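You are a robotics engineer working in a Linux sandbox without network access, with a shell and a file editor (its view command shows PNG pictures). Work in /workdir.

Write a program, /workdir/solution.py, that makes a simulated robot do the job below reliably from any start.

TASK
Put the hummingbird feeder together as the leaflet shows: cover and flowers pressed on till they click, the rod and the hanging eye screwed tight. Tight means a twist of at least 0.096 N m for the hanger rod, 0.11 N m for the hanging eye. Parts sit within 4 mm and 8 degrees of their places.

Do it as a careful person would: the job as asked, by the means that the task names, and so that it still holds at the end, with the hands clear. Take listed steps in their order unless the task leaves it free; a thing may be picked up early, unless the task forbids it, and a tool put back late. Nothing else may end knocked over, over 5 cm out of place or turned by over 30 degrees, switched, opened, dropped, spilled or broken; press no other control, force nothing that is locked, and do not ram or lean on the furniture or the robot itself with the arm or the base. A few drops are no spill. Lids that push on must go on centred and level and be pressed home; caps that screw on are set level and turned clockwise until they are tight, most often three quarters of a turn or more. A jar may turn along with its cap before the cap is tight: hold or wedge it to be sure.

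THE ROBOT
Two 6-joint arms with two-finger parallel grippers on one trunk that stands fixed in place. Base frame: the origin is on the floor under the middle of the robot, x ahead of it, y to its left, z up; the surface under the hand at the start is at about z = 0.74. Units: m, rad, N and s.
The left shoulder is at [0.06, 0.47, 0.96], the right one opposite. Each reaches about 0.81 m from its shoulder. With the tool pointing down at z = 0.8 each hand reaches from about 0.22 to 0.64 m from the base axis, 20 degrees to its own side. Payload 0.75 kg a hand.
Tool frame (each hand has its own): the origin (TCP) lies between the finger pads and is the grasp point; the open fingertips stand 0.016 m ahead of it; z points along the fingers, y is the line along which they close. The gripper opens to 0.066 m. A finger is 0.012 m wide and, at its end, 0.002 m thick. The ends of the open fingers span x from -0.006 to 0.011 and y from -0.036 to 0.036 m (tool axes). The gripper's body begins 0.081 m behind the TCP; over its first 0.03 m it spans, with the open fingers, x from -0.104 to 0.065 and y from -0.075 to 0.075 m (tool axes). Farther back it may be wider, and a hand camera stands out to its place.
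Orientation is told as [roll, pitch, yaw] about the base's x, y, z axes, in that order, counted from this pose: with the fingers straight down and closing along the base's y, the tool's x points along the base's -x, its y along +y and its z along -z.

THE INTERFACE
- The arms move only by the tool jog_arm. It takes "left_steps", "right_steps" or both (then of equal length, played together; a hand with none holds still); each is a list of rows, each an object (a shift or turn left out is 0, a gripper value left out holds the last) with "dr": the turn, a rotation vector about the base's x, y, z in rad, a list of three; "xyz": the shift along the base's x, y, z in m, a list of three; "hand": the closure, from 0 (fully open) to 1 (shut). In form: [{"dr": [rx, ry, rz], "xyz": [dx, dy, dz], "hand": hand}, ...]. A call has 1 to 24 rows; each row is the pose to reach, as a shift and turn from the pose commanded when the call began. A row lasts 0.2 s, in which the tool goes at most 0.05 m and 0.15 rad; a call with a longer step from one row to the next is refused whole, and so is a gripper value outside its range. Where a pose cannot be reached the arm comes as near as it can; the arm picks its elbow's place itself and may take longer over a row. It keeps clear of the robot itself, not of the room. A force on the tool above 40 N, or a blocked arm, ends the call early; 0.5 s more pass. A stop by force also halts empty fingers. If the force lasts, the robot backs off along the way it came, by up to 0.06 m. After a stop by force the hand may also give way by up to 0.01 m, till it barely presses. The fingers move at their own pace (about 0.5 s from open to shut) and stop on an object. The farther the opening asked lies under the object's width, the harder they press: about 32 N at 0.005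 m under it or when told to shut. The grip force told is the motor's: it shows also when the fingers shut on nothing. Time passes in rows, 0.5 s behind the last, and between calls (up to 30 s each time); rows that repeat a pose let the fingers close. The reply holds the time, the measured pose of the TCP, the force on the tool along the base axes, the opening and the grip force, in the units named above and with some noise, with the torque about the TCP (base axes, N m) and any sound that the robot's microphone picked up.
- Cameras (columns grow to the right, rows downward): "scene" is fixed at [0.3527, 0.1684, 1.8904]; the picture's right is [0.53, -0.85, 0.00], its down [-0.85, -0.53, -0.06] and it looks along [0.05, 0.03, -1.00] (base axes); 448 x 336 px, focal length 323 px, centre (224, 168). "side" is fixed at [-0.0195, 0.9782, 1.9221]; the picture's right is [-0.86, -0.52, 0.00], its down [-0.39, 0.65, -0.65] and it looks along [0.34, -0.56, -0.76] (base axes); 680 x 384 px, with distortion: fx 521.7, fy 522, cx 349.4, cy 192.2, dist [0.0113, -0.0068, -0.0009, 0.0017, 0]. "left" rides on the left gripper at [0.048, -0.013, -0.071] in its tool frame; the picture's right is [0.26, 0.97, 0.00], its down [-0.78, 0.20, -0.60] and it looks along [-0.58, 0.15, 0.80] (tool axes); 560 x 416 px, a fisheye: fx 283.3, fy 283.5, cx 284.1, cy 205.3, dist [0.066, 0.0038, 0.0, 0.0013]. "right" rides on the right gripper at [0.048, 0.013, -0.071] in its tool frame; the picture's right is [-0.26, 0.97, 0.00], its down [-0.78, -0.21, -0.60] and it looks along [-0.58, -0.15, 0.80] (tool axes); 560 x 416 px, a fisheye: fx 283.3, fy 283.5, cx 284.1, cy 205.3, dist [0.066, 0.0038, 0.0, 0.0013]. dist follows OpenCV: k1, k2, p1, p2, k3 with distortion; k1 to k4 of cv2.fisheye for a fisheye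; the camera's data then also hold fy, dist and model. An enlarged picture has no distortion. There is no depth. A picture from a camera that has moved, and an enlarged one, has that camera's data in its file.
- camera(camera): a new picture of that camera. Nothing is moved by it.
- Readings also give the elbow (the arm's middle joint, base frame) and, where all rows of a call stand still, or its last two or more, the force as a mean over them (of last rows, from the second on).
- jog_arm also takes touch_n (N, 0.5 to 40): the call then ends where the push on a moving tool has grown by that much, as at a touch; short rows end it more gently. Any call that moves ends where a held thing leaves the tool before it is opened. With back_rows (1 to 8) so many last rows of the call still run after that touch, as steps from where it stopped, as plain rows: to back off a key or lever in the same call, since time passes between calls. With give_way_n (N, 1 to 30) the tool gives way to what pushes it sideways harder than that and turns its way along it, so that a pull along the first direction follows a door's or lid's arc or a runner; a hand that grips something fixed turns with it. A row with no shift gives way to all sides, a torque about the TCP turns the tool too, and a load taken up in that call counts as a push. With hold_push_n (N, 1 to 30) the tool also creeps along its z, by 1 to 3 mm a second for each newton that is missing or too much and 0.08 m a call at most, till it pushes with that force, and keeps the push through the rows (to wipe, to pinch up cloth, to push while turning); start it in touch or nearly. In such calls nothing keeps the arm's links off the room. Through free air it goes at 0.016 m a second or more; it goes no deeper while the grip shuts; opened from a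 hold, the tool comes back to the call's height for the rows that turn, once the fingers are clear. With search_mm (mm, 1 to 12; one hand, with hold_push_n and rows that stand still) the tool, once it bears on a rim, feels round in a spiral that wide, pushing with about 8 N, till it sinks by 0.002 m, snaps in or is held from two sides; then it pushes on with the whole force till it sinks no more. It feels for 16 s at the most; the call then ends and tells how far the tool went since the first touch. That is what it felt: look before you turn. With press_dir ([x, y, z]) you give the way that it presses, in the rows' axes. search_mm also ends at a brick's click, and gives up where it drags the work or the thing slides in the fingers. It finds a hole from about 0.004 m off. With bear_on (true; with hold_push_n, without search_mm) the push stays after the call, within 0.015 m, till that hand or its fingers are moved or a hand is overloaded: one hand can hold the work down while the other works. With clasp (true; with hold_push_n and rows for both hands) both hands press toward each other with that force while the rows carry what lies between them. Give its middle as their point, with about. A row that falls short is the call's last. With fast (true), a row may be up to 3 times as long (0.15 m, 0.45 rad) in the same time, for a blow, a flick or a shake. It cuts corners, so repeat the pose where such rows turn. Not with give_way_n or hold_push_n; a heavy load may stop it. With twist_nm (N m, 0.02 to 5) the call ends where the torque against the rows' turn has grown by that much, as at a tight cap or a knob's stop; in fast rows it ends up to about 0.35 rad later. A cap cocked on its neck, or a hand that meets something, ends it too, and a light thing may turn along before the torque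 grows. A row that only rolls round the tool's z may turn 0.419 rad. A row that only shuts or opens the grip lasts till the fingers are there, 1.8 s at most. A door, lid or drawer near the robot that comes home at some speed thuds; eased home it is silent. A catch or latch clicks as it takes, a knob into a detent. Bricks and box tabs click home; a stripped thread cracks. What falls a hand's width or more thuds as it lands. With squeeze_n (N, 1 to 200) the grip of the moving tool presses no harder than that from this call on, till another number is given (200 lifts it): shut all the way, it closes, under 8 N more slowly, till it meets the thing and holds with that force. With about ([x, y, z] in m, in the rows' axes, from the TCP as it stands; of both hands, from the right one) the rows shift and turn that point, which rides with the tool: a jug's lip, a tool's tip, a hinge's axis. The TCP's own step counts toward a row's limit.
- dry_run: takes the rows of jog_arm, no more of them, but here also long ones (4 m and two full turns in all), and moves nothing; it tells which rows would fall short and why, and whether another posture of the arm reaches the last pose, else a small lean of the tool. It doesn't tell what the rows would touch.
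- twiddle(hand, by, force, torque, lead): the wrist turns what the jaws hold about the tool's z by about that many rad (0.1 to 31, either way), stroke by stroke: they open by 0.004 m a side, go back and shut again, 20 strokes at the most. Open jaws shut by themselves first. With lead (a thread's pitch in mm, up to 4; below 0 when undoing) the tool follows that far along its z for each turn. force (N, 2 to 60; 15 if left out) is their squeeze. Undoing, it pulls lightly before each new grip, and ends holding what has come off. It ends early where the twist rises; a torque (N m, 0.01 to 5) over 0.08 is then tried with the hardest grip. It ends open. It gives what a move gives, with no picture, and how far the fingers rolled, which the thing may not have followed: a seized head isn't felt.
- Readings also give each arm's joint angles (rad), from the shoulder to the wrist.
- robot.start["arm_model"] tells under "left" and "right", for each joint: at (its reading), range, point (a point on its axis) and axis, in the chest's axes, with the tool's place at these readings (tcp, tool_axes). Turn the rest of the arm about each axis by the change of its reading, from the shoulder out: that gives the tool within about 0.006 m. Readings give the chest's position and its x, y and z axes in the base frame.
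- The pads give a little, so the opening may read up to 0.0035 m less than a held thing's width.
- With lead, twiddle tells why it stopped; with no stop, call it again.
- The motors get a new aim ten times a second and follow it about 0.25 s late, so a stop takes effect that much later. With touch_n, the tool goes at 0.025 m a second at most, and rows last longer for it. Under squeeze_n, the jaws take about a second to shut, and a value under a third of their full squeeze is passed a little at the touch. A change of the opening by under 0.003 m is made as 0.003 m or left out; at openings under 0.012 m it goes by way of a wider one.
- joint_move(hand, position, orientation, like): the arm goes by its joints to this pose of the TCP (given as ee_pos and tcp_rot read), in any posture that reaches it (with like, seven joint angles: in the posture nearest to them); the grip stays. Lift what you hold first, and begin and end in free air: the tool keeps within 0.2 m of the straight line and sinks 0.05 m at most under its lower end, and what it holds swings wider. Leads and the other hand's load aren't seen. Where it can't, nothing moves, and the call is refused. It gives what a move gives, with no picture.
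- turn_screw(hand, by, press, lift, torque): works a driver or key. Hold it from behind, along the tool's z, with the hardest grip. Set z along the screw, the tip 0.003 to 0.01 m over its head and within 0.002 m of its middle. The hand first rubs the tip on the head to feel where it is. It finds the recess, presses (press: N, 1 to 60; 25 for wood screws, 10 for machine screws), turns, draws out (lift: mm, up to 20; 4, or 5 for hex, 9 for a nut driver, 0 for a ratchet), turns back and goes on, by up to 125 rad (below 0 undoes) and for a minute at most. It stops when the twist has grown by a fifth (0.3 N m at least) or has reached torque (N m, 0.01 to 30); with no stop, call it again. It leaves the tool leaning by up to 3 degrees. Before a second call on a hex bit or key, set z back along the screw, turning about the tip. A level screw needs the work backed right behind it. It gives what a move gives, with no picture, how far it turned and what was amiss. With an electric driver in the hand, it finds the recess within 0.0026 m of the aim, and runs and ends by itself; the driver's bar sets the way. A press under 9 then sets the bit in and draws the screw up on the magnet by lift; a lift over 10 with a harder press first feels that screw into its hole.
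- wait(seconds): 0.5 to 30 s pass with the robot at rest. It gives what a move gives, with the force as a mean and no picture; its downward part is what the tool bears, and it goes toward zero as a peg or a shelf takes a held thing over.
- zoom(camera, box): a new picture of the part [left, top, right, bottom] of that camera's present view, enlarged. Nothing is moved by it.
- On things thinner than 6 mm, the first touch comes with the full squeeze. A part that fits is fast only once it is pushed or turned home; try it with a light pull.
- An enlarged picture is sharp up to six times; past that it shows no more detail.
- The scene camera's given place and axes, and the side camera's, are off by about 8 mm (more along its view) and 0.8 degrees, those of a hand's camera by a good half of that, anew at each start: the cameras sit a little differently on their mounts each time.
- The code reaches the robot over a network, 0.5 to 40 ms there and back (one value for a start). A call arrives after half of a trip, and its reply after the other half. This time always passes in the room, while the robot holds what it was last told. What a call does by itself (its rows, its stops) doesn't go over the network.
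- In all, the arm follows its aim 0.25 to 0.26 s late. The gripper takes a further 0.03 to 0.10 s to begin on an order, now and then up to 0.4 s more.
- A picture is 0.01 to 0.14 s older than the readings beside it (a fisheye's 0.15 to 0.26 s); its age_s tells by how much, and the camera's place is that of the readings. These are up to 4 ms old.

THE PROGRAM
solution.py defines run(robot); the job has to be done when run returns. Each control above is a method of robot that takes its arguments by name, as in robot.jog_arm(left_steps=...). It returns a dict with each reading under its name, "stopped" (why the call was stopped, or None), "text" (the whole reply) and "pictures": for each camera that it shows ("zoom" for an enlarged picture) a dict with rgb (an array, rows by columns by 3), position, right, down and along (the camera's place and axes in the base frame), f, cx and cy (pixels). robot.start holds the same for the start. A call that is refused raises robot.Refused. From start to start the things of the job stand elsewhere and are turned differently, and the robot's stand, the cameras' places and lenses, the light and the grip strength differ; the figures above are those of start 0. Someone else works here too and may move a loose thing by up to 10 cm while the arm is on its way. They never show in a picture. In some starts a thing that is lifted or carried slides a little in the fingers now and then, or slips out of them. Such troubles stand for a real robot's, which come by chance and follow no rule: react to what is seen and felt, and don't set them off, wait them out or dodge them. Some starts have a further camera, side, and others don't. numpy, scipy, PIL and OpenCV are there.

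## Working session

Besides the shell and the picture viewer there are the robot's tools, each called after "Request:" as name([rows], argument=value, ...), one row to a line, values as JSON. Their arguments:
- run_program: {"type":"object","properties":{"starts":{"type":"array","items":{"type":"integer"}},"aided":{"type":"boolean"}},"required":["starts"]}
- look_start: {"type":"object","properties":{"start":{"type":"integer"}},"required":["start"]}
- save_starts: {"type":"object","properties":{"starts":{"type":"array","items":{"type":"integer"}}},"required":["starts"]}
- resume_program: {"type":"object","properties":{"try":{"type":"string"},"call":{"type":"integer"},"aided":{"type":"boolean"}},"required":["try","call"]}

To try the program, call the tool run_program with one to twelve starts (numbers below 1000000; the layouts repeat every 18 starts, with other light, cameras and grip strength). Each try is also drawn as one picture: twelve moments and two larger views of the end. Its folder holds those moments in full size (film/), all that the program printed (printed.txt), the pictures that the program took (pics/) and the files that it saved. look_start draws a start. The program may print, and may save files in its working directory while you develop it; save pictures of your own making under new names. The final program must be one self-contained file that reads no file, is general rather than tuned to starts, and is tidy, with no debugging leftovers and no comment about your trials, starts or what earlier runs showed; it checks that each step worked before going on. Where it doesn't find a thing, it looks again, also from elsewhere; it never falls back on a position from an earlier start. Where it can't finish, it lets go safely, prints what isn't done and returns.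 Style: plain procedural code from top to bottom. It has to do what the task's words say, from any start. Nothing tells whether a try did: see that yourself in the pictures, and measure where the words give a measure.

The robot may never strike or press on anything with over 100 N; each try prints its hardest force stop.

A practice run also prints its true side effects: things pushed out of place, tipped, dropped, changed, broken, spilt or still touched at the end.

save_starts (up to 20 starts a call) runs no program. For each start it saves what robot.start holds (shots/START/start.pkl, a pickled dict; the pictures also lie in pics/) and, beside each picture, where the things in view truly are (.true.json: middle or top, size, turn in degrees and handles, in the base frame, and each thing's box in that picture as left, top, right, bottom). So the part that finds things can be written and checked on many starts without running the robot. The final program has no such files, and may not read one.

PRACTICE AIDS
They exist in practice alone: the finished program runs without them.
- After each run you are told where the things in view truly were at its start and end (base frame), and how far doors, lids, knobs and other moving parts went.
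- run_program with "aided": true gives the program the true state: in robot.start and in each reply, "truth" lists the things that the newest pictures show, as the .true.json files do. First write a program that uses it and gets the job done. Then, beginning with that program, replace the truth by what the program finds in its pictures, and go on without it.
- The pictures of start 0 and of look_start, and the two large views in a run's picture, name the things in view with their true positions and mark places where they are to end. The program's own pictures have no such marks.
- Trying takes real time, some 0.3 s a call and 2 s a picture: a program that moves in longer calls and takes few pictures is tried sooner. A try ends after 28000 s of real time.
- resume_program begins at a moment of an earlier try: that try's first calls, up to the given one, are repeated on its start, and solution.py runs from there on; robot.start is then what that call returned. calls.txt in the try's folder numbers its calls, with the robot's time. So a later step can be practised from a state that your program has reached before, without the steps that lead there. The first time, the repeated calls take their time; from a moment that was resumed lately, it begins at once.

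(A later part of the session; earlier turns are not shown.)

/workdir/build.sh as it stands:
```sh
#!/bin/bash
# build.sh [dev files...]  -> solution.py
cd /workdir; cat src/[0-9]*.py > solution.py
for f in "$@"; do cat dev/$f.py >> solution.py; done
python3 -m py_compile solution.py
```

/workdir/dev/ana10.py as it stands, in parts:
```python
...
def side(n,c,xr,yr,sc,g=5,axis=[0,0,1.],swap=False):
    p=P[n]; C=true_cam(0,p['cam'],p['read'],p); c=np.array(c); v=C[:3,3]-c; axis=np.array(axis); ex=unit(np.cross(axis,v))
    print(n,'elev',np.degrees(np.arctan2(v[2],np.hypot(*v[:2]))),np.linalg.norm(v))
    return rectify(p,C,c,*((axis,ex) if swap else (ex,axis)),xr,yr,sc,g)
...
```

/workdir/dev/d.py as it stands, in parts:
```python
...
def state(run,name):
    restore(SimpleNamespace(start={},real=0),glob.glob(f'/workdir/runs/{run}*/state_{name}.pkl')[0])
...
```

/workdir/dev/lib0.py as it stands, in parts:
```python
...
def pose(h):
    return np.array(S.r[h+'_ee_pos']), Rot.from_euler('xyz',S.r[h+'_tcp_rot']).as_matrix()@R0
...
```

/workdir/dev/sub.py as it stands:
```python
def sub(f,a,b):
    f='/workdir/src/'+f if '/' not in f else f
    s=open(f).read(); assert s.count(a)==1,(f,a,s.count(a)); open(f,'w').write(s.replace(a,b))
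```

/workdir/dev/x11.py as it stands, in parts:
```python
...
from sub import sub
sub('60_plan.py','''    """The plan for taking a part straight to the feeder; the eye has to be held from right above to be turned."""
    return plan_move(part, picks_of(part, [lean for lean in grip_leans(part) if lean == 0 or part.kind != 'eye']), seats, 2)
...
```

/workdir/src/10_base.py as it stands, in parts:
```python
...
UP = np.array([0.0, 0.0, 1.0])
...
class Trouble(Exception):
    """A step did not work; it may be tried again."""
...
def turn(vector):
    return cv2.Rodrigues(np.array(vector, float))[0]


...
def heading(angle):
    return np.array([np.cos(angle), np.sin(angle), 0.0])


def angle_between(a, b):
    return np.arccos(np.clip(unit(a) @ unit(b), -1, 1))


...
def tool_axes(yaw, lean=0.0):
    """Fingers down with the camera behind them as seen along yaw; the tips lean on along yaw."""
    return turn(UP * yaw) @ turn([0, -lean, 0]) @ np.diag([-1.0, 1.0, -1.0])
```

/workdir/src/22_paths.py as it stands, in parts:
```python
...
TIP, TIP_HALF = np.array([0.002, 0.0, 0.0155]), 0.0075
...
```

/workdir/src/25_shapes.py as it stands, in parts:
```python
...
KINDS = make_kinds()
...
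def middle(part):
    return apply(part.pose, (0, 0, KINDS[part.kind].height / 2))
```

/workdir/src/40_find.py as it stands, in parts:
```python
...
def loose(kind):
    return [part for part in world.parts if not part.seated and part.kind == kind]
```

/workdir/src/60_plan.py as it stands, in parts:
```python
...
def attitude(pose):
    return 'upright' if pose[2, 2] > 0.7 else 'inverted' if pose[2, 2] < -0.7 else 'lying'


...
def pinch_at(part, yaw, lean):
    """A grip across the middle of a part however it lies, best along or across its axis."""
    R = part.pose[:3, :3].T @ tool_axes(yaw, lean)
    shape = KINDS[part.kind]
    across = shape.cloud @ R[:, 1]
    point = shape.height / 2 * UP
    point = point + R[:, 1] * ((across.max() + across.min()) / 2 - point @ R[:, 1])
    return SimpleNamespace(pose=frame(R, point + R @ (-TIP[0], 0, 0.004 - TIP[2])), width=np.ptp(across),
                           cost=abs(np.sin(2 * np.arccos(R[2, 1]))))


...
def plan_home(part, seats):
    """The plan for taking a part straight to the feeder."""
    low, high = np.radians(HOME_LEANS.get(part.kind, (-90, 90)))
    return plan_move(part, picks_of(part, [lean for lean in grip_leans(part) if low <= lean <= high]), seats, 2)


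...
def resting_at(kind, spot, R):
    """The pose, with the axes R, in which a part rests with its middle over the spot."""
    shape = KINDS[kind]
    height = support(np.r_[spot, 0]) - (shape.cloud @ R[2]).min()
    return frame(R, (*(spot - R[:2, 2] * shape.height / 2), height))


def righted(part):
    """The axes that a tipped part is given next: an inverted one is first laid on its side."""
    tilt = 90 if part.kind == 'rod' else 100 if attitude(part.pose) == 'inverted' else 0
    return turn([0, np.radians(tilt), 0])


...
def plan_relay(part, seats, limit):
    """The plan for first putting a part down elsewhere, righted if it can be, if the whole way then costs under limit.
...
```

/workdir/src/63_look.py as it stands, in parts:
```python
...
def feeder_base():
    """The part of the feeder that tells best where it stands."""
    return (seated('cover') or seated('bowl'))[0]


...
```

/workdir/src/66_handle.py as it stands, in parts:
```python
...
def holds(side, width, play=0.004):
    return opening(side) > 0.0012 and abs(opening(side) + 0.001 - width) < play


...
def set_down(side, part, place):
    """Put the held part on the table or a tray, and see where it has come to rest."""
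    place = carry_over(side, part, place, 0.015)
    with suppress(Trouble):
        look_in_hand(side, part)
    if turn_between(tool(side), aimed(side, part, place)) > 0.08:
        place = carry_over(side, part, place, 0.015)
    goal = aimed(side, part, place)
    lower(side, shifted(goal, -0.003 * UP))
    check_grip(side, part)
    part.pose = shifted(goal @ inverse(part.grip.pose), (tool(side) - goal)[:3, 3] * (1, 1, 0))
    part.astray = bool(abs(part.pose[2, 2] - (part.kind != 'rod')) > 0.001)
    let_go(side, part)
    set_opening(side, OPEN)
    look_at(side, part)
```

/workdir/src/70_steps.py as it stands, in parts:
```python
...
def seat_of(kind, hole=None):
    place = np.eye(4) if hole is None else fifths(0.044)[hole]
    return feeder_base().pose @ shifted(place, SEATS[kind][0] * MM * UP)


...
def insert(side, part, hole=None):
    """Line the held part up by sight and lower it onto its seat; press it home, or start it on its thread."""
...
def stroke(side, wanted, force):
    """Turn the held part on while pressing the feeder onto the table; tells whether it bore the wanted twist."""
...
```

```bash
cd /workdir && cat src/70_steps.py src/80_run.py; cat dev/tail.py dev/full.py dev/inject.py dev/res.py
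```

```text
# ---------------------------------------------------------------- putting parts on the feeder

# height on the feeder's base part when home; how far above that a part first meets the feeder, and comes to rest (mm)
SEATS = dict(ring=(12.6, 21.4, 0), cover=(27.5, 6.5, 1.7), flower=(3.5, 7.5, 0.5), rod=(-4.2, 31, 7.6),
             moat=(100, 31.7, 0), eye=(124, 7.1, 4.1))
# The arm yields outward where it bears on a rim, so a part that comes from the near side slides into a close fit.
SWEEPS = dict(flower=4.5 * MM, moat=2.5 * MM, eye=4.5 * MM)


def seat_of(kind, hole=None):
    place = np.eye(4) if hole is None else fifths(0.044)[hole]
    return feeder_base().pose @ shifted(place, SEATS[kind][0] * MM * UP)


def fetch(kind, holes=(None,)):
    """Take a part in the hand that can bring it home, by way of other places if need be; gives hand, part and hole."""
    seats = {hole: seat_of(kind, hole) for hole in holes}
    for part in sorted(loose(kind), key=lambda part: (not part.astray, gap(middle(part), middle(feeder_base())))):
        for _ in range(4):
            plan = plan_home(part, seats)
            relay = (kind in SWEEPS or plan.cost == np.inf) and plan_relay(part, seats, plan.cost - 0.7)
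            note('PLAN', kind, round(plan.cost, 2), getattr(plan, 'side', ''), relay and (round(relay.cost, 2), relay.side, relay.place[:2, 3]))
            if relay:
                take(relay.side, part, relay.lean)
                set_down(relay.side, part, relay.place)
            elif plan.cost == np.inf:
                break
            else:
                if kind in ('ring', 'cover'):
                    look_down_on_feeder()
                take(plan.side, part, plan.lean)
                return plan.side, part, plan.key
    world.doubts += [middle(part) for part in loose(kind)]
    raise Trouble(f'no hand can bring the {kind} to the feeder' if loose(kind) else f'the {kind} is not to be seen')


def sight(side, part, hole):
    """Look at the held part and at the feeder; gives the tool's pose that brings the part home, and the base's pose."""
    base, seat = feeder_base().pose, seat_of(part.kind, hole)
    (look_for_slide if part.kind == 'eye' else look_in_hand)(side, part)
    seen = base if part.kind == 'cover' else look_at_feeder(side, 0.0006 if part.kind == 'ring' else 0.004)
    point = seat[:3, 3] * (1, 1, 0) + min(seat[2, 3], base[2, 3] + 0.03) * UP
    return aimed(side, part, shifted(seat, apply(seen @ inverse(base), point) - point)), seen


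def line_up(side, part, hole):
    """Hold the part a little over its seat; gives the tool's pose that brings it home."""
    for _ in range(3):
        carry_over(side, part, seat_of(part.kind, hole), (SEATS[part.kind][1] + 12) * MM,
                   STROKE_START if part.kind == 'eye' else None)
        goal, seen = sight(side, part, hole)
        feeder_is_at(seen)
        note('miss', 1000 * (tool(side) - goal)[:3, 3], np.degrees(turn_between(tool(side), goal)))
        if gap(tool(side)[:3, 3], goal[:3, 3]) < 0.005 and turn_between(tool(side), goal) < 0.08:
            break
    return goal


def rests(side, part, hole):
    """Whether the held part is seen to be down on its seat."""
    goal = sight(side, part, hole)[0]
    miss = (tool(side) - goal)[:3, 3] - SEATS[part.kind][2] * MM * UP
    note('rests', 1000 * miss, np.degrees(turn_between(tool(side), goal)))
    return gap(miss, (0, 0)) < 0.0045 and miss[2] < 0.005 and turn_between(tool(side), goal) < 0.09


def clicked():
    return any(word in sound for sound in world.heard for word in ('snap', 'click'))


def pressed_home(side, part, hole):
    """Press harder and harder till the click, as long as the part is seen to rest on its seat."""
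    for force in (10, 17, 24, 30, 30):
        if clicked() or force > 10 and not rests(side, part, hole):
            break
        press(side, force)
    press(side, 1)
    if force == 30 and not clicked():
        raise Trouble(f'the {part.kind} does not click')
    return clicked()


def insert(side, part, hole=None):
    """Line the held part up by sight and lower it onto its seat; press it home, or start it on its thread."""
    mouth, rest = np.array(SEATS[part.kind][1:]) * MM
    for attempt in range(8):
        goal = shifted(line_up(side, part, hole), (attempt > 1) * 0.0012 * heading(2.4 * attempt))
        inward = unit((world.arms[side].shoulder - goal[:3, 3]) * (1, 1, 0))
        settle(side, shifted(goal, (mouth + 0.005) * UP + SWEEPS.get(part.kind, 0) * inward), 0.0015)
        world.heard = []
        lower(side, shifted(goal, (mouth - 0.0045) * UP))
        home = clicked() or tool(side)[2, 3] < goal[2, 3] + mouth - 0.0012
        if home and part.kind == 'eye':
            home = catches(side, part)
        elif home:
            if not clicked():
                lower(side, shifted(goal, (rest - 0.0015) * UP))
            finish = pressed_home if part.kind in ('flower', 'cover') else rests
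            home = tool(side)[2, 3] < goal[2, 3] + rest + 0.005 and finish(side, part, hole)
        note('z', 1000 * (tool(side) - goal)[:3, 3], home)
        if home:
            return
        check_grip(side, part)
        line_to(side, shifted(tool(side), (goal[2, 3] + mouth + 0.012 - tool(side)[2, 3]) * UP), 0.01)
    raise Trouble(f'the {part.kind} does not go onto its seat')


def leave_on_feeder(side, part, hole=None):
    seat = shifted(seat_of(part.kind, hole), part.to_go * UP)
    part.pose = aimed(side, part, seat) @ inverse(part.grip.pose)
    part.seated, part.astray, part.hole = True, False, hole
    let_go(side, part)


def seen_home(kind):
    """Look round the seat of a part and tell whether it rests there; one that lies there awry counts as astray."""
    seat = seat_of(kind)
    part = new_part(kind, shifted(seat, SEATS[kind][2] * MM * UP), astray=True)
    world.parts, score = [other for other in world.parts if other.kind != kind] + [part], 0
    try:
        part.pose, score = best_pose(look_round(kind, middle(part)), kind, middle(part)[None], stray_axes(kind, [0]))
    finally:
        world.parts = world.parts if score > 0.2 else world.parts[:-1]
    off = (part.pose - seat)[:3, 3]
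    part.to_go = np.clip(off[2], 0, SEATS[kind][2] * MM)
    if score > 0.2 and np.linalg.norm(off - part.to_go * UP) < 0.006 and part.pose[2, 2] > np.cos(0.09):
        part.pose = frame(turn(UP * np.arctan2(part.pose[1, 0], part.pose[0, 0])), seat[:3, 3] + part.to_go * UP)
        part.seated, part.astray = True, False
    return part.seated


# ---------------------------------------------------------------- screwing

# twist asked for, pitch, and height of the fingertips on the part
THREADS = dict(rod=(0.096, 1.25 * MM, 94 * MM), eye=(0.11, 1.0 * MM, 4 * MM))
STROKE_START, STROKE_END = -2.5, 2.2
TWIST_MARGIN = 0.06


def roll(side, axis, angles, force, **options):
    """Turn the hand about its axis while it pushes; gives the twist that it then bears, and whether it was stopped."""
    reply = push(side, [dict(dr=(axis * angle).tolist()) for angle in angles], force, **options)
    note('roll', round(angles[-1], 2), round(joints(side)[5], 2), 1000 * tool(side)[:3, 3], round(-axis @ reply[side + '_moment'], 3), reply[side + '_force'], opening(side), reply['stopped'], world.heard)
    return -axis @ reply[side + '_moment'], bool(reply['stopped'])


def stroke(side, wanted, force):
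    """Turn the held part on while pressing the feeder onto the table; tells whether it bore the wanted twist."""
    axis = forward(side, world.arms[side].command)[:3, 2]
    while joints(side)[5] < STROKE_END - 0.3:
        angle = min(STROKE_END - joints(side)[5], 3.0)
        angles = np.linspace(0, angle, int(angle / 0.16) + 2)[1:]
        borne, stopped = roll(side, axis, [*angles, angle, angle, angle], force, twist_nm=0.1)
        if stopped or borne > 0.1:
            twists = [1.0, 1.0]
            while len(twists) < 11 and max(twists[-2:]) > 0.09:
                twists.append(roll(side, axis, [0.04, 0.08, 0.08, 0.08, 0.08], force + 3)[0])
                if sum(twist > wanted for twist in twists[2:]) == 2:
                    return True
            if len(twists) == 11 or not holds(side, 0.018, 0.003):
                return False
    return False


def turn_on(side, part):
    """Give the held part one stroke, and keep count of how far it still has to go."""
    wanted, pitch, _ = THREADS[part.kind]
    start = joints(side)[5]
    tight = stroke(side, wanted + TWIST_MARGIN, 5 + 4 * np.clip(-part.to_go / pitch, 0, 1.5))
    part.to_go -= (joints(side)[5] - start) / (2 * np.pi) * pitch
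    part.tight = tight and part.to_go < 2 * pitch
    note('STROKE', tight, 1000 * part.to_go)
    press(side, 1)


def catches(side, eye):
    """Give the eye its first stroke and a light pull; it has not caught if the feeder is seen to stay behind."""
    eye.to_go = SEATS['eye'][2] * MM
    turn_on(side, eye)
    start, before = tool(side), look_at_feeder(side, 0.006, -1)
    line_to(side, shifted(start, 0.012 * UP), 0.004)
    rise = (tool(side) - start)[:3, 3]
    view = close_view(side, box_of(the('cover'), 0.012))
    after, score = max((fit([view], 'cover', shifted(before, share * rise), (0.01, 0.01, 0.02, 0.005, 0.005, 0.002),
                            reaches(view, the('cover'), 0.005)) for share in (0, 1)), key=lambda result: result[1])
    note('pull', 1000 * rise, round(score, 2), 1000 * (after - before)[:3, 3], view=view, parts=[('cover', after)])
    lower(side, shifted(start, 0.001 * UP))
    return score < 0.2 or after[2, 3] - before[2, 3] > min(0.4 * rise[2], rise[2] - 0.004)


def upright_pose(part):
    """The left tool straight over a part that is on its way down its thread, with the wrist wound back."""
    point = apply(seat_of(part.kind), (0, 0, max(part.to_go, 0) + THREADS[part.kind][2] + TIP[2]))
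    T = frame(tool_axes(np.arctan2(part.pose[1, 1], part.pose[0, 1])), point)
    wrist = joints_for('left', T)[5]
    wound = (wrist - STROKE_START + 0.2) % np.pi + STROKE_START - 0.2 if part.kind == 'eye' else STROKE_START
    return T @ frame(turn(UP * (wound - wrist)))


def screw_tight(part):
    """Turn a part that stands on its thread with the left hand, stroke by stroke, until it is tight."""
    withdraw('right')
    set_opening('left', 0.046)
    travel('left', shifted(upright_pose(part), 0.05 * UP))
    while not part.tight and part.to_go > -3 * THREADS[part.kind][1]:
        feeder_is_at(look_at_feeder('left', 0.006))
        settle('left', upright_pose(part), 0.001, 0.0025)
        set_opening('left', 0)
        note('regrip', 1000 * (tool('left') - upright_pose(part))[:3, 3], opening('left'), 1000 * feeder_base().pose[:2, 3])
        if not holds('left', 0.018, 0.003):
            part.seated = False
            raise Trouble(f'the {part.kind} is not between the fingers')
        before = part.to_go
        turn_on('left', part)
        closing = tool('left')[:3, 1]
        part.pose = frame(turn(UP * np.arctan2(closing[1], closing[0])), apply(seat_of(part.kind), max(part.to_go, 0) * UP))
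        set_opening('left', 0.046)
        line_to('left', shifted(tool('left'), (0.05 if part.tight else 0.012) * UP))
        if not part.tight:
            swing_to('left', np.r_[joints('left')[:5], joints_for('left', upright_pose(part))[5]])
            if before - part.to_go < 0.2 * THREADS[part.kind][1]:
                raise Trouble(f'the {part.kind} sticks on its thread')
    if not part.tight:
        part.to_go = 0.0
        raise Trouble(f'the {part.kind} does not come tight')


# ---------------------------------------------------------------- the steps of the leaflet

def move_to(part, spots):
    """Stand a part on the handiest of the spots."""
    seats = {k: resting_at(part.kind, spot, righted(part)) for k, spot in enumerate(spots)}
    plan = plan_move(part, picks_of(part, grip_leans(part)), seats)
    if plan.cost == np.inf:
        raise Trouble(f'no hand can move the {part.kind}')
    take(plan.side, part, plan.lean)
    set_down(plan.side, part, plan.place)


def place_bowl():
    """Clear a place where the arms can work well, and stand the bowl there."""
    bowl, world.site = the('bowl'), choose_site()
    note('SITE', world.site, site_cost(world.site))
    for part in world.parts:
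        if part is not bowl and part_gap(part, world.site) < 0.099:
            move_to(part, handy_spots(part, SIDES, 10))
    if gap(world.site, middle(bowl)) > 0.015 or bowl.astray:
        move_to(bowl, [world.site])
    bowl.pose = resting_at('bowl', middle(bowl)[:2], np.eye(3))
    bowl.seated = True


def bring_back():
    """Return a feeder that has been moved out of the arms' easy reach to its site; once the ring is on, draw it by that."""
    point = middle(feeder_base())
    worse = {side: shoulder_gap(side, point) - shoulder_gap(side, world.site) for side in SIDES}
    if not seated('ring') and gap(point, world.site) > 0.02:
        place_bowl()
    elif shoulder_gap('left', point) > 0.545 and worse['left'] > 0.02 or not seated('cover') and worse['right'] > 0.025:
        take('left', the('ring'), 0.0)
        world.arms['left'].load = None
        line_to('left', shifted(tool('left'), (*(world.site - point[:2]), 0.001)), 0.005)
        let_go('left', the('ring'))
        look_over_table()


def put_on(kind):
    """Lay the ring or the moat on its ledge."""
    side, part, _ = fetch(kind)
    insert(side, part)
    leave_on_feeder(side, part)
    if not seen_home(kind):
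        raise Trouble(f'the {kind} does not lie on its seat')


def open_holes():
    return [hole for hole in range(5) if all(part.hole != hole for part in world.parts)]


def press_on(kind):
    """Press the cover or one flower on till it clicks."""
    if kind == 'flower' and world.feeder_moved:
        look_down_on_feeder()
    side, part, hole = fetch(kind, open_holes() if kind == 'flower' else [None])
    insert(side, part, hole)
    leave_on_feeder(side, part, hole)
    KINDS['cover'] = make_cover(open_holes())
    world.feeder_moved = kind == 'cover'


def screw_on(kind):
    """Set the rod or the eye on its thread, if it is not there yet, and turn it tight."""
    if not seated(kind):
        side, part, _ = fetch(kind)
        if kind == 'eye':
            look_in_hand(side, part)
        part.to_go = SEATS[kind][2] * MM
        insert(side, part)
        leave_on_feeder(side, part)
    screw_tight(the(kind))


# ---------------------------------------------------------------- the job

STEPS = dict(bowl=('stand the bowl in a free place', lambda _: place_bowl()), ring=('put the ring on', put_on),
             cover=('press the cover on', press_on), flower=('press the flowers in', press_on),
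             rod=('screw the rod in', screw_on), moat=('put the moat on', put_on), eye=('screw the eye on', screw_on))
TRIES = 9


def begin(robot):
    world.robot, world.reading, world.lenses = robot, robot.start, robot.start['pictures']
    world.arms = {side: describe_arm(robot.start, side) for side in SIDES}
    for side in SIDES:
        guess_command(side, 0)
    world.scene_errors, world.white, world.fixed = np.zeros(6), {}, np.zeros((0, 3))
    world.parts, world.trays, world.heard, world.failed, world.doubts = [], [], [], [], []
    world.bare, world.site, world.feeder_moved = np.ones(map_cells(AREA_HIGH), bool), np.zeros(2), False
    KINDS['cover'] = make_cover(range(5))


def free_hand(side):
    """After a trouble: put what the hand still holds on a free place, and draw the fingers clear."""
    arm = world.arms[side]
    part = arm.load
    if part and holds(side, part.grip.width):
        line_to(side, raised(side, tool(side), tool(side)[2, 3] + 0.035), 0.01)
        cloud, upright = obstacles(part), righted(part)
        fingers = upright @ part.grip.pose[:3, 2]
        steeper = unit(np.cross(fingers, -UP)) * angle_between(fingers, -UP)
        places = [resting_at(part.kind, spot, turn(share * steeper) @ upright) for share in (0, 0.2, 0.4, 0.7, 1)
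                  for spot in handy_spots(part, {'left', side}, 16)]
        reachable = (place for place in places if np.isfinite(best_drop(side, part.kind, part.grip, place, cloud, 0.0)[0]))
        set_down(side, part, next(reachable, part.rest))
    elif not arm.parked:
        arm.load = None
        set_opening(side, min(OPEN, opening(side) + 0.012))
        line_to(side, raised(side, tool(side), tool(side)[2, 3] + 0.05))


def persist(name, step):
    """Do a step; after a trouble free the hands and begin it anew."""
    for count in range(TRIES):
        try:
            for side in SIDES if count else ():
                free_hand(side)
            return step()
        except (Trouble, world.robot.Refused) as trouble:
            print(f'Trying to {name}: {trouble}')
            note('TROUBLE', name, trouble)
    raise Trouble(f'could not {name}')


def missing(kind):
    return len(loose(kind)) + len(seated(kind)) < COUNTS[kind]


def do_step(kind):
    """Look over the table, search for a part that is missing, and put one part of this kind in its place."""
    look_over_table()
    if seated():
        bring_back()
    if missing(kind) and kind in ('ring', 'rod', 'moat', 'eye'):
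        seen_home(kind)
    if missing(kind):
        search_for(kind)
    if kind in to_do():
        STEPS[kind][1](kind)


def to_do():
    return [kind for kind in STEPS if sum(part.tight or kind not in THREADS for part in seated(kind)) < COUNTS[kind]]


def run(robot):
    begin(robot)
    try:
        persist('find the parts', learn_errors)
        while to_do():
            kind = to_do()[0]
            note('STEP', kind)
            persist(STEPS[kind][0], lambda: do_step(kind))
    except Trouble as trouble:
        print(f'Giving up: {trouble}. Not done:', '; '.join(STEPS[kind][0] for kind in to_do()))
    for side in SIDES:
        for finish in (free_hand, withdraw) if to_do() else (withdraw,):
            try:
                finish(side)
            except (Trouble, robot.Refused) as trouble:
                print(f'Clearing the {side} hand: {trouble}')

# ---- development only
import pickle as _pk, time as _time
np.set_printoptions(precision=2,suppress=True,linewidth=200)
TRUTH={}; _call=call; NCALL=[0]; NPIC=[0]
def call(control, **a):
    NCALL[0]+=1
    before={h:read_pose(h) for h in SIDES}
    r=_call(control, **a)
    if r.get('truth') is not None and r.get('pictures') and getattr(world.robot,'real',1):
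        for t in r['truth']: TRUTH[(t['name'],t.get('id'))]=t
        _pk.dump((NCALL[0],r['truth']),open('truth.pkl','ab'))
    if 'left_ee_pos' in r:
        for h in SIDES:
            rows=a.get(h+'_steps')
            if rows or a.get('hand')==h:
                want=1000*np.array(rows[-1].get('xyz',(0,0,0))) if rows else np.zeros(3)
                got=1000*(read_pose(h)-before[h])[:3,3]
                o={k:v for k,v in a.items() if not k.endswith('_steps')}
                open('trace.txt','a').write(f"[{NCALL[0]}] {control} {h[0]} n={len(rows or [])} want {want} got {got} F {r[h+'_force']} M {r[h+'_moment']} gap {r[h+'_finger_gap']} {o} {r['stopped'] or ''} {[x for x in r['text'].splitlines() if not x.startswith(('t:','left','right','chest','stop')) and 'joints allow' not in x]}\n")
    return r
_follow=follow
def follow(side,path):
    arm=world.arms[side]; q0=joints(side); c0=arm.command.copy(); sure=arm.sure; aims,runs=aims_along(side,path)
    _follow(side,path)
    if getattr(world.robot,'real',1): _pk.dump(dict(n=NCALL[0],t=world.reading['t'],side=side,q0=q0,c0=c0,aim=aims[-1],runs=runs,sure=sure,leads=arm.leads.copy(),q1=joints(side),goal=path[-1],F=world.reading[side+'_force'],M=world.reading[side+'_moment']),open('moves.pkl','ab'))
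def overlay(view,parts,scale=1,cam=None):
    im=cv2.resize(view['rgb'],None,fx=scale,fy=scale,interpolation=cv2.INTER_CUBIC)
    for p in parts:
        m=match(view,p.kind,p.pose,3,cam)
        if not hasattr(m,'places'): continue
        for u,k in zip(m.places,m.found): cv2.circle(im,tuple(np.round(((u+.5)*scale-.5)*8).astype(int).tolist()),6,(0,255,0) if k else (0,80,255),-1,cv2.LINE_AA,3)
    return im
LOG=[]
def note(*a,view=None,parts=(),views=None):
    if views is not None and getattr(world.robot,'real',1):
        _pk.dump([{k:v for k,v in w.items() if k!='balanced'} for w in views],open(f't{NCALL[0]:04d}.pkl','wb'))
        cv2.imwrite(f't{NCALL[0]:04d}.jpg',(np.clip(top_view(views,AREA_LOW,AREA_HIGH,TRAY+.011),0,1.15)*220).astype(np.uint8)[::-1,::-1,::-1])
    s=' '.join([f'[{NCALL[0]}]']+[str(x) for x in a])
    if view is not None:
        NPIC[0]+=1; name=f'v{NCALL[0]:04d}_{NPIC[0]}'; s+=' '+name
        if getattr(world.robot,'real',1):
            _pk.dump(({k:v for k,v in view.items() if k!='balanced'},parts,{h:tool(h) for h in SIDES}),open(name+'.pkl','wb'))
            cv2.imwrite(name+'.jpg',overlay(view,[SimpleNamespace(kind=k,pose=T) for k,T in parts])[:,:,::-1])
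    LOG.append(s)
    if getattr(world.robot,'real',1): open('log.txt','a').write(s+'\n')
    else: print(s)
def checkpoint(name):
    call('wait',seconds=.5)
    _pk.dump((NCALL[0],{k:v for k,v in vars(world).items() if k not in('robot',)}),open(f'state_{name}.pkl','wb')); note('CHECKPOINT',name)
def restore(robot,path):
    NCALL[0],d=_pk.load(open(path,'rb')); vars(world).update(d); world.robot=robot
    for a in world.arms.values():
        if not hasattr(a,'leads'): a.leads=LEADS.copy(); a.sure=False
        a.load=getattr(a,'load',None)
    for p in world.parts: p.seated=getattr(p,'seated',False); p.hole=getattr(p,'hole',None); p.astray=getattr(p,'astray',False); p.to_go=getattr(p,'to_go',0.); p.tight=getattr(p,'tight',p.seated); p.pose[:3,:3]=Rotation.from_matrix(p.pose[:3,:3]).as_matrix()
    world.site=getattr(world,'site',middle(feeder_base())[:2] if seated() else np.zeros(2)); world.heard=[]; world.doubts=getattr(world,'doubts',[]); world.feeder_moved=getattr(world,'feeder_moved',True); world.failed=getattr(world,'failed',[])
    if any(p.kind=='cover' for p in world.parts): KINDS['cover']=make_cover([] if all(p.seated for p in world.parts if p.kind=='flower') else open_holes())
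    if 'left_ee_pos' in robot.start: world.reading=robot.start
def truth_parts(things):
    out=[]
    for t in things:
        n=t['name'].split()[-1]
        if n not in KINDS: continue
        c=np.array(t['centre']); R=turn(UP*np.radians(t['yaw']-90))
        if n=='rod': R=turn(UP*np.radians(t['yaw']+180))@turn([np.pi/2,0,0])
        out.append(SimpleNamespace(kind=n,pose=frame(R,c-R[:,2]*KINDS[n].height/2)))
    return out
def rel(A,B):
    D=inverse(A)@B; return 1000*D[:3,3], np.degrees(turn_vector(D[:3,:3]))
_persist=persist; NSTEP=[0]
def persist(name,step):
    if name!='find the parts':
        checkpoint(f'{len(seated()):02d}')
    note('clock',round(_time.time()-T0),round(_time.process_time()),round(world.reading['t']))
    return _persist(name,step)
T0=_time.time()
_run=run
def run(robot):
    _run(robot)
    for cam in ('scene',):
        r=call('camera',camera=cam)
        if r.get('truth'): print('END tilts',[(t['name'].split()[-1],t['tilt']) for t in r['truth'] if t['tilt']>2 and t['name'].split()[-1] in KINDS],'todo',to_do())

# ---- development only: let go of parts on the way
_follow2=follow; INJ={}
def follow(side,path):
    load=world.arms[side].load
    if not INJ:
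        INJ['rng']=rng=np.random.default_rng(int(abs(world.robot.start['pictures']['scene']['rgb'].astype(int).sum())+SALT))
        INJ['due']={k:int(rng.integers(6,42)) for k in rng.choice(DROPPED,NDROP,replace=False)}
        INJ['due']['flower']=int(rng.integers(6,200))
        print('PLANNED',{str(k):v for k,v in INJ['due'].items()})
    if load is None or load.kind not in INJ['due'] or load.seated: return _follow2(side,path)
    left=INJ['due'][load.kind]
    if left>len(path):
        INJ['due'][load.kind]-=len(path); return _follow2(side,path)
    del INJ['due'][load.kind]
    _follow2(side,path[:max(1,left)])
    note('INJECT',load.kind,1000*tool(side)[:3,3]); print('INJECT',load.kind,(1000*tool(side)[:3,3]).round())
    set_opening(side,min(OPEN,opening(side)+.012)); call('wait',seconds=.5); set_opening(side,0)
    guess_command(side,0)
    raise Trouble('injected slip')
DROPPED=['bowl','ring','cover','rod','moat','eye']; NDROP=3; SALT=0

def run(robot):
    import os
    restore(robot, open('/workdir/dev/resume.txt').read().strip())
    for side in SIDES: guess_command(side,0)
    try:
        while to_do():
            kind = to_do()[0]
            note('STEP', kind)
            persist(STEPS[kind][0], lambda: do_step(kind))
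    except Trouble as trouble:
        print('Giving up', trouble)
    for side in SIDES: withdraw(side)
```

```bash
cd /workdir && cat dev/p17.py dev/sub.py dev/d.py; cp -r src old/src_d3; cat > dev/a3.py <<'EOF'
import sys; sys.path.insert(0,'/workdir/dev')
from sub import sub
sub('60_plan.py','''    """The axes that a tipped part is given next: an inverted one is first laid on its side."""
    tilt = 90 if part.kind == 'rod' else 100 if attitude(part.pose) == 'inverted' else 0
    return turn([0, np.radians(tilt), 0])
''','''    """The axes in which to set a part down. An inverted one is first laid on its side; one that lies head down is
    turned by a right angle and left to settle onto its base."""
    axis = part.pose[:3, 2]
    tilt = np.degrees(angle_between(axis, UP))
    wanted = 90 if part.kind == 'rod' else 100 if attitude(part.pose) == 'inverted' else np.clip(tilt - 90, 0, 15)
    return turn(heading(np.arctan2(axis[1], axis[0]) + np.pi / 2) * np.radians(wanted - tilt)) @ part.pose[:3, :3]
''')
sub('60_plan.py','''    """A grip across the middle of a part however it lies, best along or across its axis."""
    R = part.pose[:3, :3].T @ tool_axes(yaw, lean)
    shape = KINDS[part.kind]
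    across = shape.cloud @ R[:, 1]
    point = shape.height / 2 * UP
    point = point + R[:, 1] * ((across.max() + across.min()) / 2 - point @ R[:, 1])
''','''    """A grip across the body of a part however it lies, best along or across its axis."""
    R, shape = part.pose[:3, :3].T @ tool_axes(yaw, lean), KINDS[part.kind]
    point = (0.008 if part.kind == 'eye' else shape.height / 2) * UP
    points = (shape.cloud - point) @ R
    across = points[np.abs(points[:, 0]) < TIP_HALF + 0.002, 1]
    point = point + R[:, 1] * (across.max() + across.min()) / 2
''')
sub('66_handle.py','''    part.astray = bool(abs(part.pose[2, 2] - (part.kind != 'rod')) > 0.001)
''','''    part.astray = bool(abs(part.pose[2, 2] - (part.kind != 'rod')) > 0.05)
    if not part.astray:
        R = righted(part)
        part.pose = resting_at(part.kind, part.pose[:2, 3] + R[:2, 2] * KINDS[part.kind].height / 2, R)
''')
EOF
python3 dev/a3.py
```

```text
from d import *
state('049_start27','10'); base=feeder_base(); p0=base.pose.copy()
rod=the('rod'); rod.to_go=.007; eye=the('eye'); eye.to_go=.004
for g in (.50,.52,.53,.54,.55,.56,.57):
    base.pose=frame(None,(*(world.arms['left'].shoulder[:2]+g*heading(-.7)[:2]),p0[2,3]))
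    print(g,[np.round(joints_for('left',shifted(upright_pose(p),h*UP))[2],2) for p in (rod,eye) for h in (0,.05)])
state('049_start31','07')
for kind in ('flower','moat','eye'):
  part=loose(kind)[0]; seats={h:seat_of(kind,h) for h in (open_holes() if kind=='flower' else [None])}
  for tilt in dict(flower=(180,78),moat=(180,90),eye=(95,))[kind]:
    for spot in ((.46,.46),(.55,-.05),(.45,-.25),(.6,.22)):
        part.pose=resting_at(kind,np.array(spot),turn(heading(spot[0]*40)*np.radians(tilt))); part.astray=True; t=time.time()
        plan=plan_home(part,seats); r=plan_relay(part,seats,plan.cost-.7)
        print(kind,tilt,spot,round(plan.cost,1),r and (round(r.cost,1),r.side,r.lean and round(np.degrees(r.lean)),r.place[:2,3]),round(time.time()-t),flush=True)
def sub(f,a,b):
    f='/workdir/src/'+f if '/' not in f else f
    s=open(f).read(); assert s.count(a)==1,(f,a,s.count(a)); open(f,'w').write(s.replace(a,b))
import sys,pickle,time; sys.path.insert(0,'/workdir'); sys.path.insert(0,'/workdir/dev')
from solution import *
np.set_printoptions(precision=2,suppress=True,linewidth=170)
STARTS=[0,5,6,12,13,14,15,17]
def load(s):
    D=pickle.load(open(f'/workdir/runs/013_start{s}/tiles.pkl','rb')); begin(SimpleNamespace(start=D['start'],real=0))
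    world.white={'scene':white_of(np.vstack([v['rgb'] for v in D['tiles']]))}
    for h in SIDES: world.white[h]=white_of(np.vstack([v['rgb'] for v in D['views'] if v['camera']==h]))
    world.trays=find_trays(top_view(D['tiles'],AREA_LOW,AREA_HIGH,TRAY+.004))
    return D
def show(ims,cols,name='m',w=None):
    ims=[(np.clip(i,0,1.15)*220).astype(np.uint8) if i.dtype!=np.uint8 else i for i in ims]
    if w: ims=[cv2.resize(i,(w,int(w*i.shape[0]/i.shape[1])),interpolation=cv2.INTER_AREA) for i in ims]
    H=max(i.shape[0] for i in ims); W=max(i.shape[1] for i in ims); out=np.zeros((H*((len(ims)+cols-1)//cols),W*cols,3),np.uint8)
    for k,i in enumerate(ims): out[k//cols*H:k//cols*H+i.shape[0],k%cols*W:k%cols*W+i.shape[1]]=i
    cv2.imwrite(f'/workdir/pics/{name}.png',out[:,:,::-1])
def classes(b):
    return np.dstack([np.maximum(colour_share(b,'red'),colour_share(b,'white')*.5),np.maximum(colour_share(b,'gold'),colour_share(b,'white')*.5),colour_share(b,'clear')])
def centre(p): return apply(p.pose,(0,0,KINDS[p.kind].height/2))
def errs(parts,truth):
    T=truth_parts(truth); out=[]
    for p in parts:
        c=[t for t in T if t.kind==p.kind]
        if c: t=min(c,key=lambda t:np.linalg.norm(centre(t)-centre(p))); out.append(1000*(centre(p)-centre(t)))
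        else: out.append(np.full(3,np.nan))
    return np.array(out)
def loadcal(s):
    D=load(s); C=pickle.load(open(f'/workdir/dev/cal{s}.pkl','rb')); world.parts=C['parts']; world.scene_errors=C['scene']
    for h in SIDES: world.arms[h].errors=C['errors'][h]
    for v,a in zip(D['tiles']+D['views'],C['aims']): v['aim']=a; v['pose']=camera_pose(v)@twist(a)
    return D
def groups(rows):
    out={}
    for kind,m in rows:
        for L,N,o,sc in zip(m.local*1000,m.normal,m.off,m.scale):
            r=np.hypot(L[0],L[1]); z=L[2]; nr=(N[0]*L[0]+N[1]*L[1])/max(r,1e-6)
            if kind=='cover' and 30<r<58: key=('hole',round(z,1))
            elif kind=='ring' and r>87: key=('hoop','out' if nr>.3 else 'in' if nr<-.3 else 'flat')
            elif kind=='ring' and r>69: key=('spoke',0)
            elif kind=='flower' and z>19: key=('petal',round(z,1),round(r*2)/2)
            elif kind=='eye' and z>16.1: key=('hoop','y' if abs(N[0])>.7 else 'out' if N@(L-(0,0,27.5))>0 else 'in')
            else:
                cre=np.abs(np.array(CREASE.get(kind,[]))-z).min()<.01
                key=(round(r,1),round(z,1) if cre else 'side')
            out.setdefault((kind,)+key,[]).append((o,sc/1000))
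    for k in sorted(out,key=str):
        a=np.array(out[k])
        if len(a)>60: print(k,len(a),'px %.2f mm %.2f mad %.2f sc %.1f'%(np.median(a[:,0]),np.median(a[:,0]/a[:,1]),np.median(np.abs(a[:,0]-np.median(a[:,0]))),np.median(a[:,1])))
CREASE={k:[z for z,n in zip(*np.unique(np.round(v.rows[np.abs(v.rows[:,1,2]-v.rows[:,2,2])>.01,0,2]*1000,3),return_counts=True))] for k,v in KINDS.items()}
import ana0
def closeups():
    D=loadcal(0); out=[]
    for run in ('004_start0','011_start0'):
        for p in ana0.load('/workdir/runs/'+run)[1]:
            if p['kind']!='zoom': continue
            v=as_view(p['cam'],{k:p[k] for k in ('rgb','position','right','down','along','f','cx','cy')})
            part=min(world.parts,key=lambda q:np.linalg.norm(project(v,centre(q))-280)/50+np.linalg.norm(centre(q)-v['pose'][:3,3])/.05)
            out.append((v,part,p['file']))
    return out
import glob
def state(run,name):
    restore(SimpleNamespace(start={},real=0),glob.glob(f'/workdir/runs/{run}*/state_{name}.pkl')[0])
def shot(run,n):
    return pickle.load(open(sorted(glob.glob(f'/workdir/runs/{run}*/v{n:04d}_*.pkl'))[0],'rb'))
def P(kind,pose): return SimpleNamespace(kind=kind,pose=pose)
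def rel(A,B):
    D=inverse(A)@B; return 1000*D[:3,3], np.degrees(turn_vector(D[:3,:3]))
def moves(run):
    out=[]; f=open(glob.glob(f'/workdir/runs/{run}*/moves.pkl')[0],'rb')
    while True:
        try: out.append(pickle.load(f))
        except EOFError: return out
import re
def shots(run,pattern):
    """(call, log line, view, kind, pose, tools) of the logged fits"""
    d=glob.glob(f'/workdir/runs/{run}*')[0]; out=[]
    for line in open(d+'/log.txt'):
        m=re.search(r'(v\d{4}_\d+)$',line.strip())
        if m and re.search(pattern,line):
            v,parts,tools=pickle.load(open(f'{d}/{m.group(1)}.pkl','rb')); n=int(m.group(1)[1:5])
            if 'opening' not in v and v['camera'] in SIDES:
                v['opening']=[float(re.search(r'gap ([\d.]+)',l).group(1)) for l in open(d+'/trace.txt') if int(l[1:l.index(']')])<=n and l.split()[2]==v['camera'][0]][-1]
            out.append((n,line.strip(),v,parts[0][0],parts[0][1],tools))
    return out
```

```bash
cd /workdir && grep -n -E "roll|STROKE|regrip|TROUBLE" runs/051_start37/log.txt | tail -60 | cut -c1-230; ls runs/051_start37 | head -20
```

```text
331:[677] roll 1.7 2.2 [432.17 123.51 877.03] 0.008 [-1.6, 0.8, 7.9] 0.0169 None []
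332:[677] STROKE False 4.794697015755511
335:[687] regrip [ 0.22 -0.04 -1.34] 0.0169 [431.55 123.28]
336:[688] roll 3.0 0.5 [431.62 123.71 875.19] 0.023 [4.7, -2.7, 14.5] 0.0169 None []
337:[689] roll 1.7 2.2 [431.82 123.59 874.71] 0.01 [4.2, -3.3, 14.9] 0.0169 None []
338:[689] STROKE False 3.8586909865965646
341:[699] regrip [0.44 0.34 0.29] 0.0169 [430.15 123.72]
342:[700] roll 3.0 0.49 [429.97 124.53 876.12] 0.027 [-3.6, 2.4, 4.3] 0.0169 None []
343:[701] roll 1.71 2.19 [429.96 124.42 875.61] 0.032 [-6.2, 5.8, 2.4] 0.0169 None []
344:[701] STROKE False 2.925376196359277
347:[711] regrip [ 0.08 -0.37  0.69] 0.0169 [429.26 124.06]
348:[712] roll 3.0 0.49 [429.5  124.44 875.06] 0.018 [4.8, -3.6, 15.3] 0.0169 None []
349:[713] roll 1.71 2.2 [430.08 124.2  874.44] -0.002 [5.2, -5.3, 16.1] 0.0169 None []
350:[713] STROKE False 1.9898826074854548
353:[723] regrip [ 0.31 -0.16 -0.63] 0.0169 [427.76 124.95]
354:[724] roll 3.0 0.49 [427.77 125.15 873.46] 0.07 [-5.4, 6.3, 2.0] 0.0169 None []
355:[725] roll 1.71 2.21 [428.02 125.21 872.8 ] 0.023 [5.7, -5.3, 14.9] 0.0169 None []
356:[725] STROKE False 1.0518303975109096
359:[735] regrip [ 0.58 -0.49  0.12] 0.0169 [426.8  125.38]
360:[736] roll 3.0 0.49 [427.23 125.75 873.21] 0.044 [-3.1, 3.7, 5.0] 0.0169 None []
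361:[737] roll 1.71 2.19 [427.34 125.43 872.52] 0.123 [1.9, -2.4, 13.5] 0.0169 None []
362:[738] roll 0.08 2.26 [427.45 125.43 872.62] 0.158 [-1.4, 1.4, 8.4] 0.0169 None []
363:[739] roll 0.08 2.35 [427.41 125.43 872.49] 0.186 [4.4, -3.7, 13.1] 0.0169 None []
364:[739] STROKE True 0.08661867253297723
381:[771] TROUBLE put the moat on injected slip
425:[860] TROUBLE screw the eye on injected slip
446:[908] roll 3.0 0.41 [428.14 122.42 914.79] 0.017 [-6.5, 6.6, 0.7] 0.0172 None []
447:[909] roll 1.79 2.2 [427.14 122.83 914.47] 0.025 [-5.3, 5.2, 2.4] 0.0172 None []
448:[909] STROKE False 3.338640871069224
455:[928] regrip [-0.17 -0.52 -2.43] 0.0169 [425.25 123.43]
456:[929] roll 3.0 2.08 [427.01 123.22 911.19] 0.047 [7.4, -5.1, 15.3] 0.0169 None []
457:[929] STROKE False 2.8608248664345193
460:[939] regrip [ 0.58 -0.17 -1.16] 0.0169 [422.93 123.71]
461:[940] roll 3.0 1.93 [424.37 124.55 912.11] 0.053 [-2.8, 2.8, 7.9] 0.0169 None []
462:[940] STROKE False 2.3845636421558227
465:[950] regrip [ 0.71 -1.92  0.94] 0.0172 [422.59 123.93]
466:[951] roll 3.0 1.78 [425.62 123.19 912.91] 0.062 [2.8, 0.5, 7.0] 0.0172 None []
467:[952] roll 0.42 2.2 [425.8  122.68 912.68] 0.01 [-1.7, 3.1, 4.7] 0.0169 None []
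468:[952] STROKE False 1.8400074410737413
471:[963] regrip [ 1.11 -0.26  0.27] 0.0172 [423.99 122.17]
472:[964] roll 3.0 2.06 [425.03 122.12 911.76] -0.02 [-2.5, 2.4, 8.2] 0.0169 None []
473:[964] STROKE False 1.3620475545367696
476:[976] regrip [-0.96 -0.27 -2.14] 0.0169 [424.42 121.93]
477:[977] roll 3.0 1.91 [425.78 122.42 909.65] 0.002 [-4.5, 5.3, 1.2] 0.0169 None []
478:[977] STROKE False 0.8850619726655545
481:[988] regrip [0.98 0.02 0.23] 0.0169 [423.62 121.08]
482:[989] roll 3.0 1.76 [424.45 121.65 910.53] 0.069 [0.5, 0.0, 7.2] 0.0169 None []
483:[990] roll 0.44 2.2 [424.45 121.45 910.42] 0.034 [4.2, -2.4, 11.8] 0.0169 None []
484:[990] STROKE False 0.33840414912193467
487:[1000] regrip [-1.51 -0.48 -0.75] 0.0165 [423.48 121.24]
488:[1001] roll 3.0 1.93 [424.32 122.15 907.85] -0.01 [-1.5, 2.7, 2.6] 0.0088 stopped in row 19 (left hand): the torque grew by the amount asked; the commanded pose is now the measured one []
489:[1002] roll 0.08 2.0 [424.93 121.48 907.5 ] -0.017 [8.1, -7.7, 10.7] 0.0 None []
490:[1003] roll 0.08 2.08 [424.99 121.14 907.32] 0.083 [8.5, -8.6, 12.0] 0.0 None []
491:[1003] STROKE False -0.1418115223615519
494:[1011] TROUBLE screw the eye on the feeder is not where it was
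499:[1033] regrip [ 0.07  0.4  -1.94] 0.0165 [426.   111.68]
500:[1034] roll 3.0 -0.77 [426.17 111.78 908.86] -0.112 [-2.6, 2.8, -0.4] 0.0156 stopped in row 3 (left hand): the torque grew by the amount asked; the commanded pose is now the measured one []
501:[1035] roll 0.08 -0.72 [426.33 111.73 908.49] 0.239 [6.5, -6.4, 12.3] 0.0158 None []
502:[1036] roll 0.08 -0.65 [426.3  111.81 908.33] 0.261 [6.8, -5.4, 13.4] 0.0158 None []
503:[1036] STROKE True -0.20951153605771894
calls.txt
film
film.png
log.txt
moves.pkl
pics
printed.txt
solution.py
state_00.pkl
state_01.pkl
state_02.pkl
state_03.pkl
state_04.pkl
state_05.pkl
state_06.pkl
state_07.pkl
state_08.pkl
state_09.pkl
state_10.pkl
t0013.jpg
```

```bash
cd /workdir && cat > dev/a4.py <<'EOF'
import sys; sys.path.insert(0,'/workdir/dev')
from sub import sub
sub('70_steps.py','''def roll(side, axis, angles, force, **options):
''','''def check_shank(side, part):
    """The rod and the eye are turned where they are equally thick; one that gets away has to be looked for anew."""
    if not holds(side, 0.018, 0.003):
        part.seated = False
        raise Trouble(f'the {part.kind} is not between the fingers')


def roll(side, axis, angles, force, **options):
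''')
sub('70_steps.py','''def stroke(side, wanted, force):
''','''def stroke(side, part, wanted, force):
''')
sub('70_steps.py','''force, twist_nm=0.1)
''','''force, twist_nm=0.1)
        check_shank(side, part)
''')
sub('70_steps.py','''force + 3)[0])
''','''force + 3)[0])
                check_shank(side, part)
''')
sub('70_steps.py','''            if len(twists) == 11 or not holds(side, 0.018, 0.003):
''','''            if len(twists) == 11:
''')
sub('70_steps.py','''stroke(side, wanted + TWIST''','''stroke(side, part, wanted + TWIST''')
sub('70_steps.py','''        if not holds('left', 0.018, 0.003):
            part.seated = False
            raise Trouble(f'the {part.kind} is not between the fingers')
        before''','''        check_shank('left', part)
        before''')
EOF
python3 dev/a4.py; ./build.sh tail full; cat > dev/p21.py <<'EOF'
from d import *
state('051_start39','10' if glob.glob('/workdir/runs/051_start39/state_10.pkl') else '09')
kind='eye'
part=loose(kind)[0]; seats={None:seat_of(kind)}
print(middle(feeder_base()))
k=int(sys.argv[1])
for n,spot in enumerate(((.46,.46),(.55,-.05),(.45,-.25),(.6,.3))):
    for way in range(0,360,90):
        if (n+way//90)%2!=k: continue
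        R=turn(UP*np.radians(way+20*n))@turn([0,np.radians(103),0])
        part.pose=resting_at(kind,np.array(spot),R); part.astray=True; t=time.time()
        plan=plan_home(part,seats); r=plan_relay(part,seats,plan.cost-.7)
        print(kind,way+20*n,spot,round(plan.cost,1),r and (round(r.cost,1),r.side,r.lean and round(np.degrees(r.lean)),r.place[:2,3],round(np.degrees(np.arccos(r.place[2,2])))),round(time.time()-t),flush=True)
EOF
cd dev; (OMP_NUM_THREADS=1 timeout 500 python3 p21.py 0 > /tmp/o0 2>&1 &) ; OMP_NUM_THREADS=1 timeout 500 python3 p21.py 1 > /tmp/o1 2>&1; sleep 5; cat /tmp/o0 /tmp/o1
```

```text
[0.3977 0.1465 0.781 ]
eye 0 (0.46, 0.46) inf (np.float64(0.1), 'left', None, array([0.45  , 0.5557]), 103) 1
eye 180 (0.46, 0.46) inf (np.float64(0.0), 'left', None, array([0.49  , 0.5643]), 103) 1
eye 110 (0.55, -0.05) inf (np.float64(1.3), 'right', None, array([ 0.3842, -0.0147]), 103) 2
eye 290 (0.55, -0.05) inf (np.float64(1.9), 'left', None, array([0.4884, 0.569 ]), 103) 2
eye 40 (0.45, -0.25) inf (np.float64(0.2), 'right', None, array([ 0.3436, -0.0202]), 103) 1
eye 220 (0.45, -0.25) inf (np.float64(1.2), 'right', None, array([0.3826, 0.0161]), 103) 1
eye 150 (0.6, 0.3) inf (np.float64(0.3), 'left', None, array([0.4903, 0.5621]), 103) 1
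eye 330 (0.6, 0.3) inf (np.float64(0.2), 'left', None, array([0.4497, 0.5579]), 103) 1
[0.3977 0.1465 0.781 ]
eye 90 (0.46, 0.46) inf (np.float64(0.1), 'left', None, array([0.4743, 0.54  ]), 103) 1
eye 270 (0.46, 0.46) inf (np.float64(0.1), 'left', None, array([0.4657, 0.58  ]), 103) 1
eye 20 (0.55, -0.05) inf (np.float64(0.8), 'right', None, array([ 0.3197, -0.0028]), 103) 1
eye 200 (0.55, -0.05) inf (np.float64(1.5), 'right', None, array([ 0.3581, -0.0096]), 103) 1
eye 130 (0.45, -0.25) inf (np.float64(0.2), 'right', None, array([ 0.3584, -0.009 ]), 103) 1
eye 310 (0.45, -0.25) inf (np.float64(1.4), 'right', None, array([ 0.3258, -0.0147]), 103) 1
eye 60 (0.6, 0.3) inf (np.float64(0.3), 'left', None, array([0.4679, 0.5397]), 103) 1
eye 240 (0.6, 0.3) inf (np.float64(0.3), 'left', None, array([0.4679, 0.5803]), 103) 1
```

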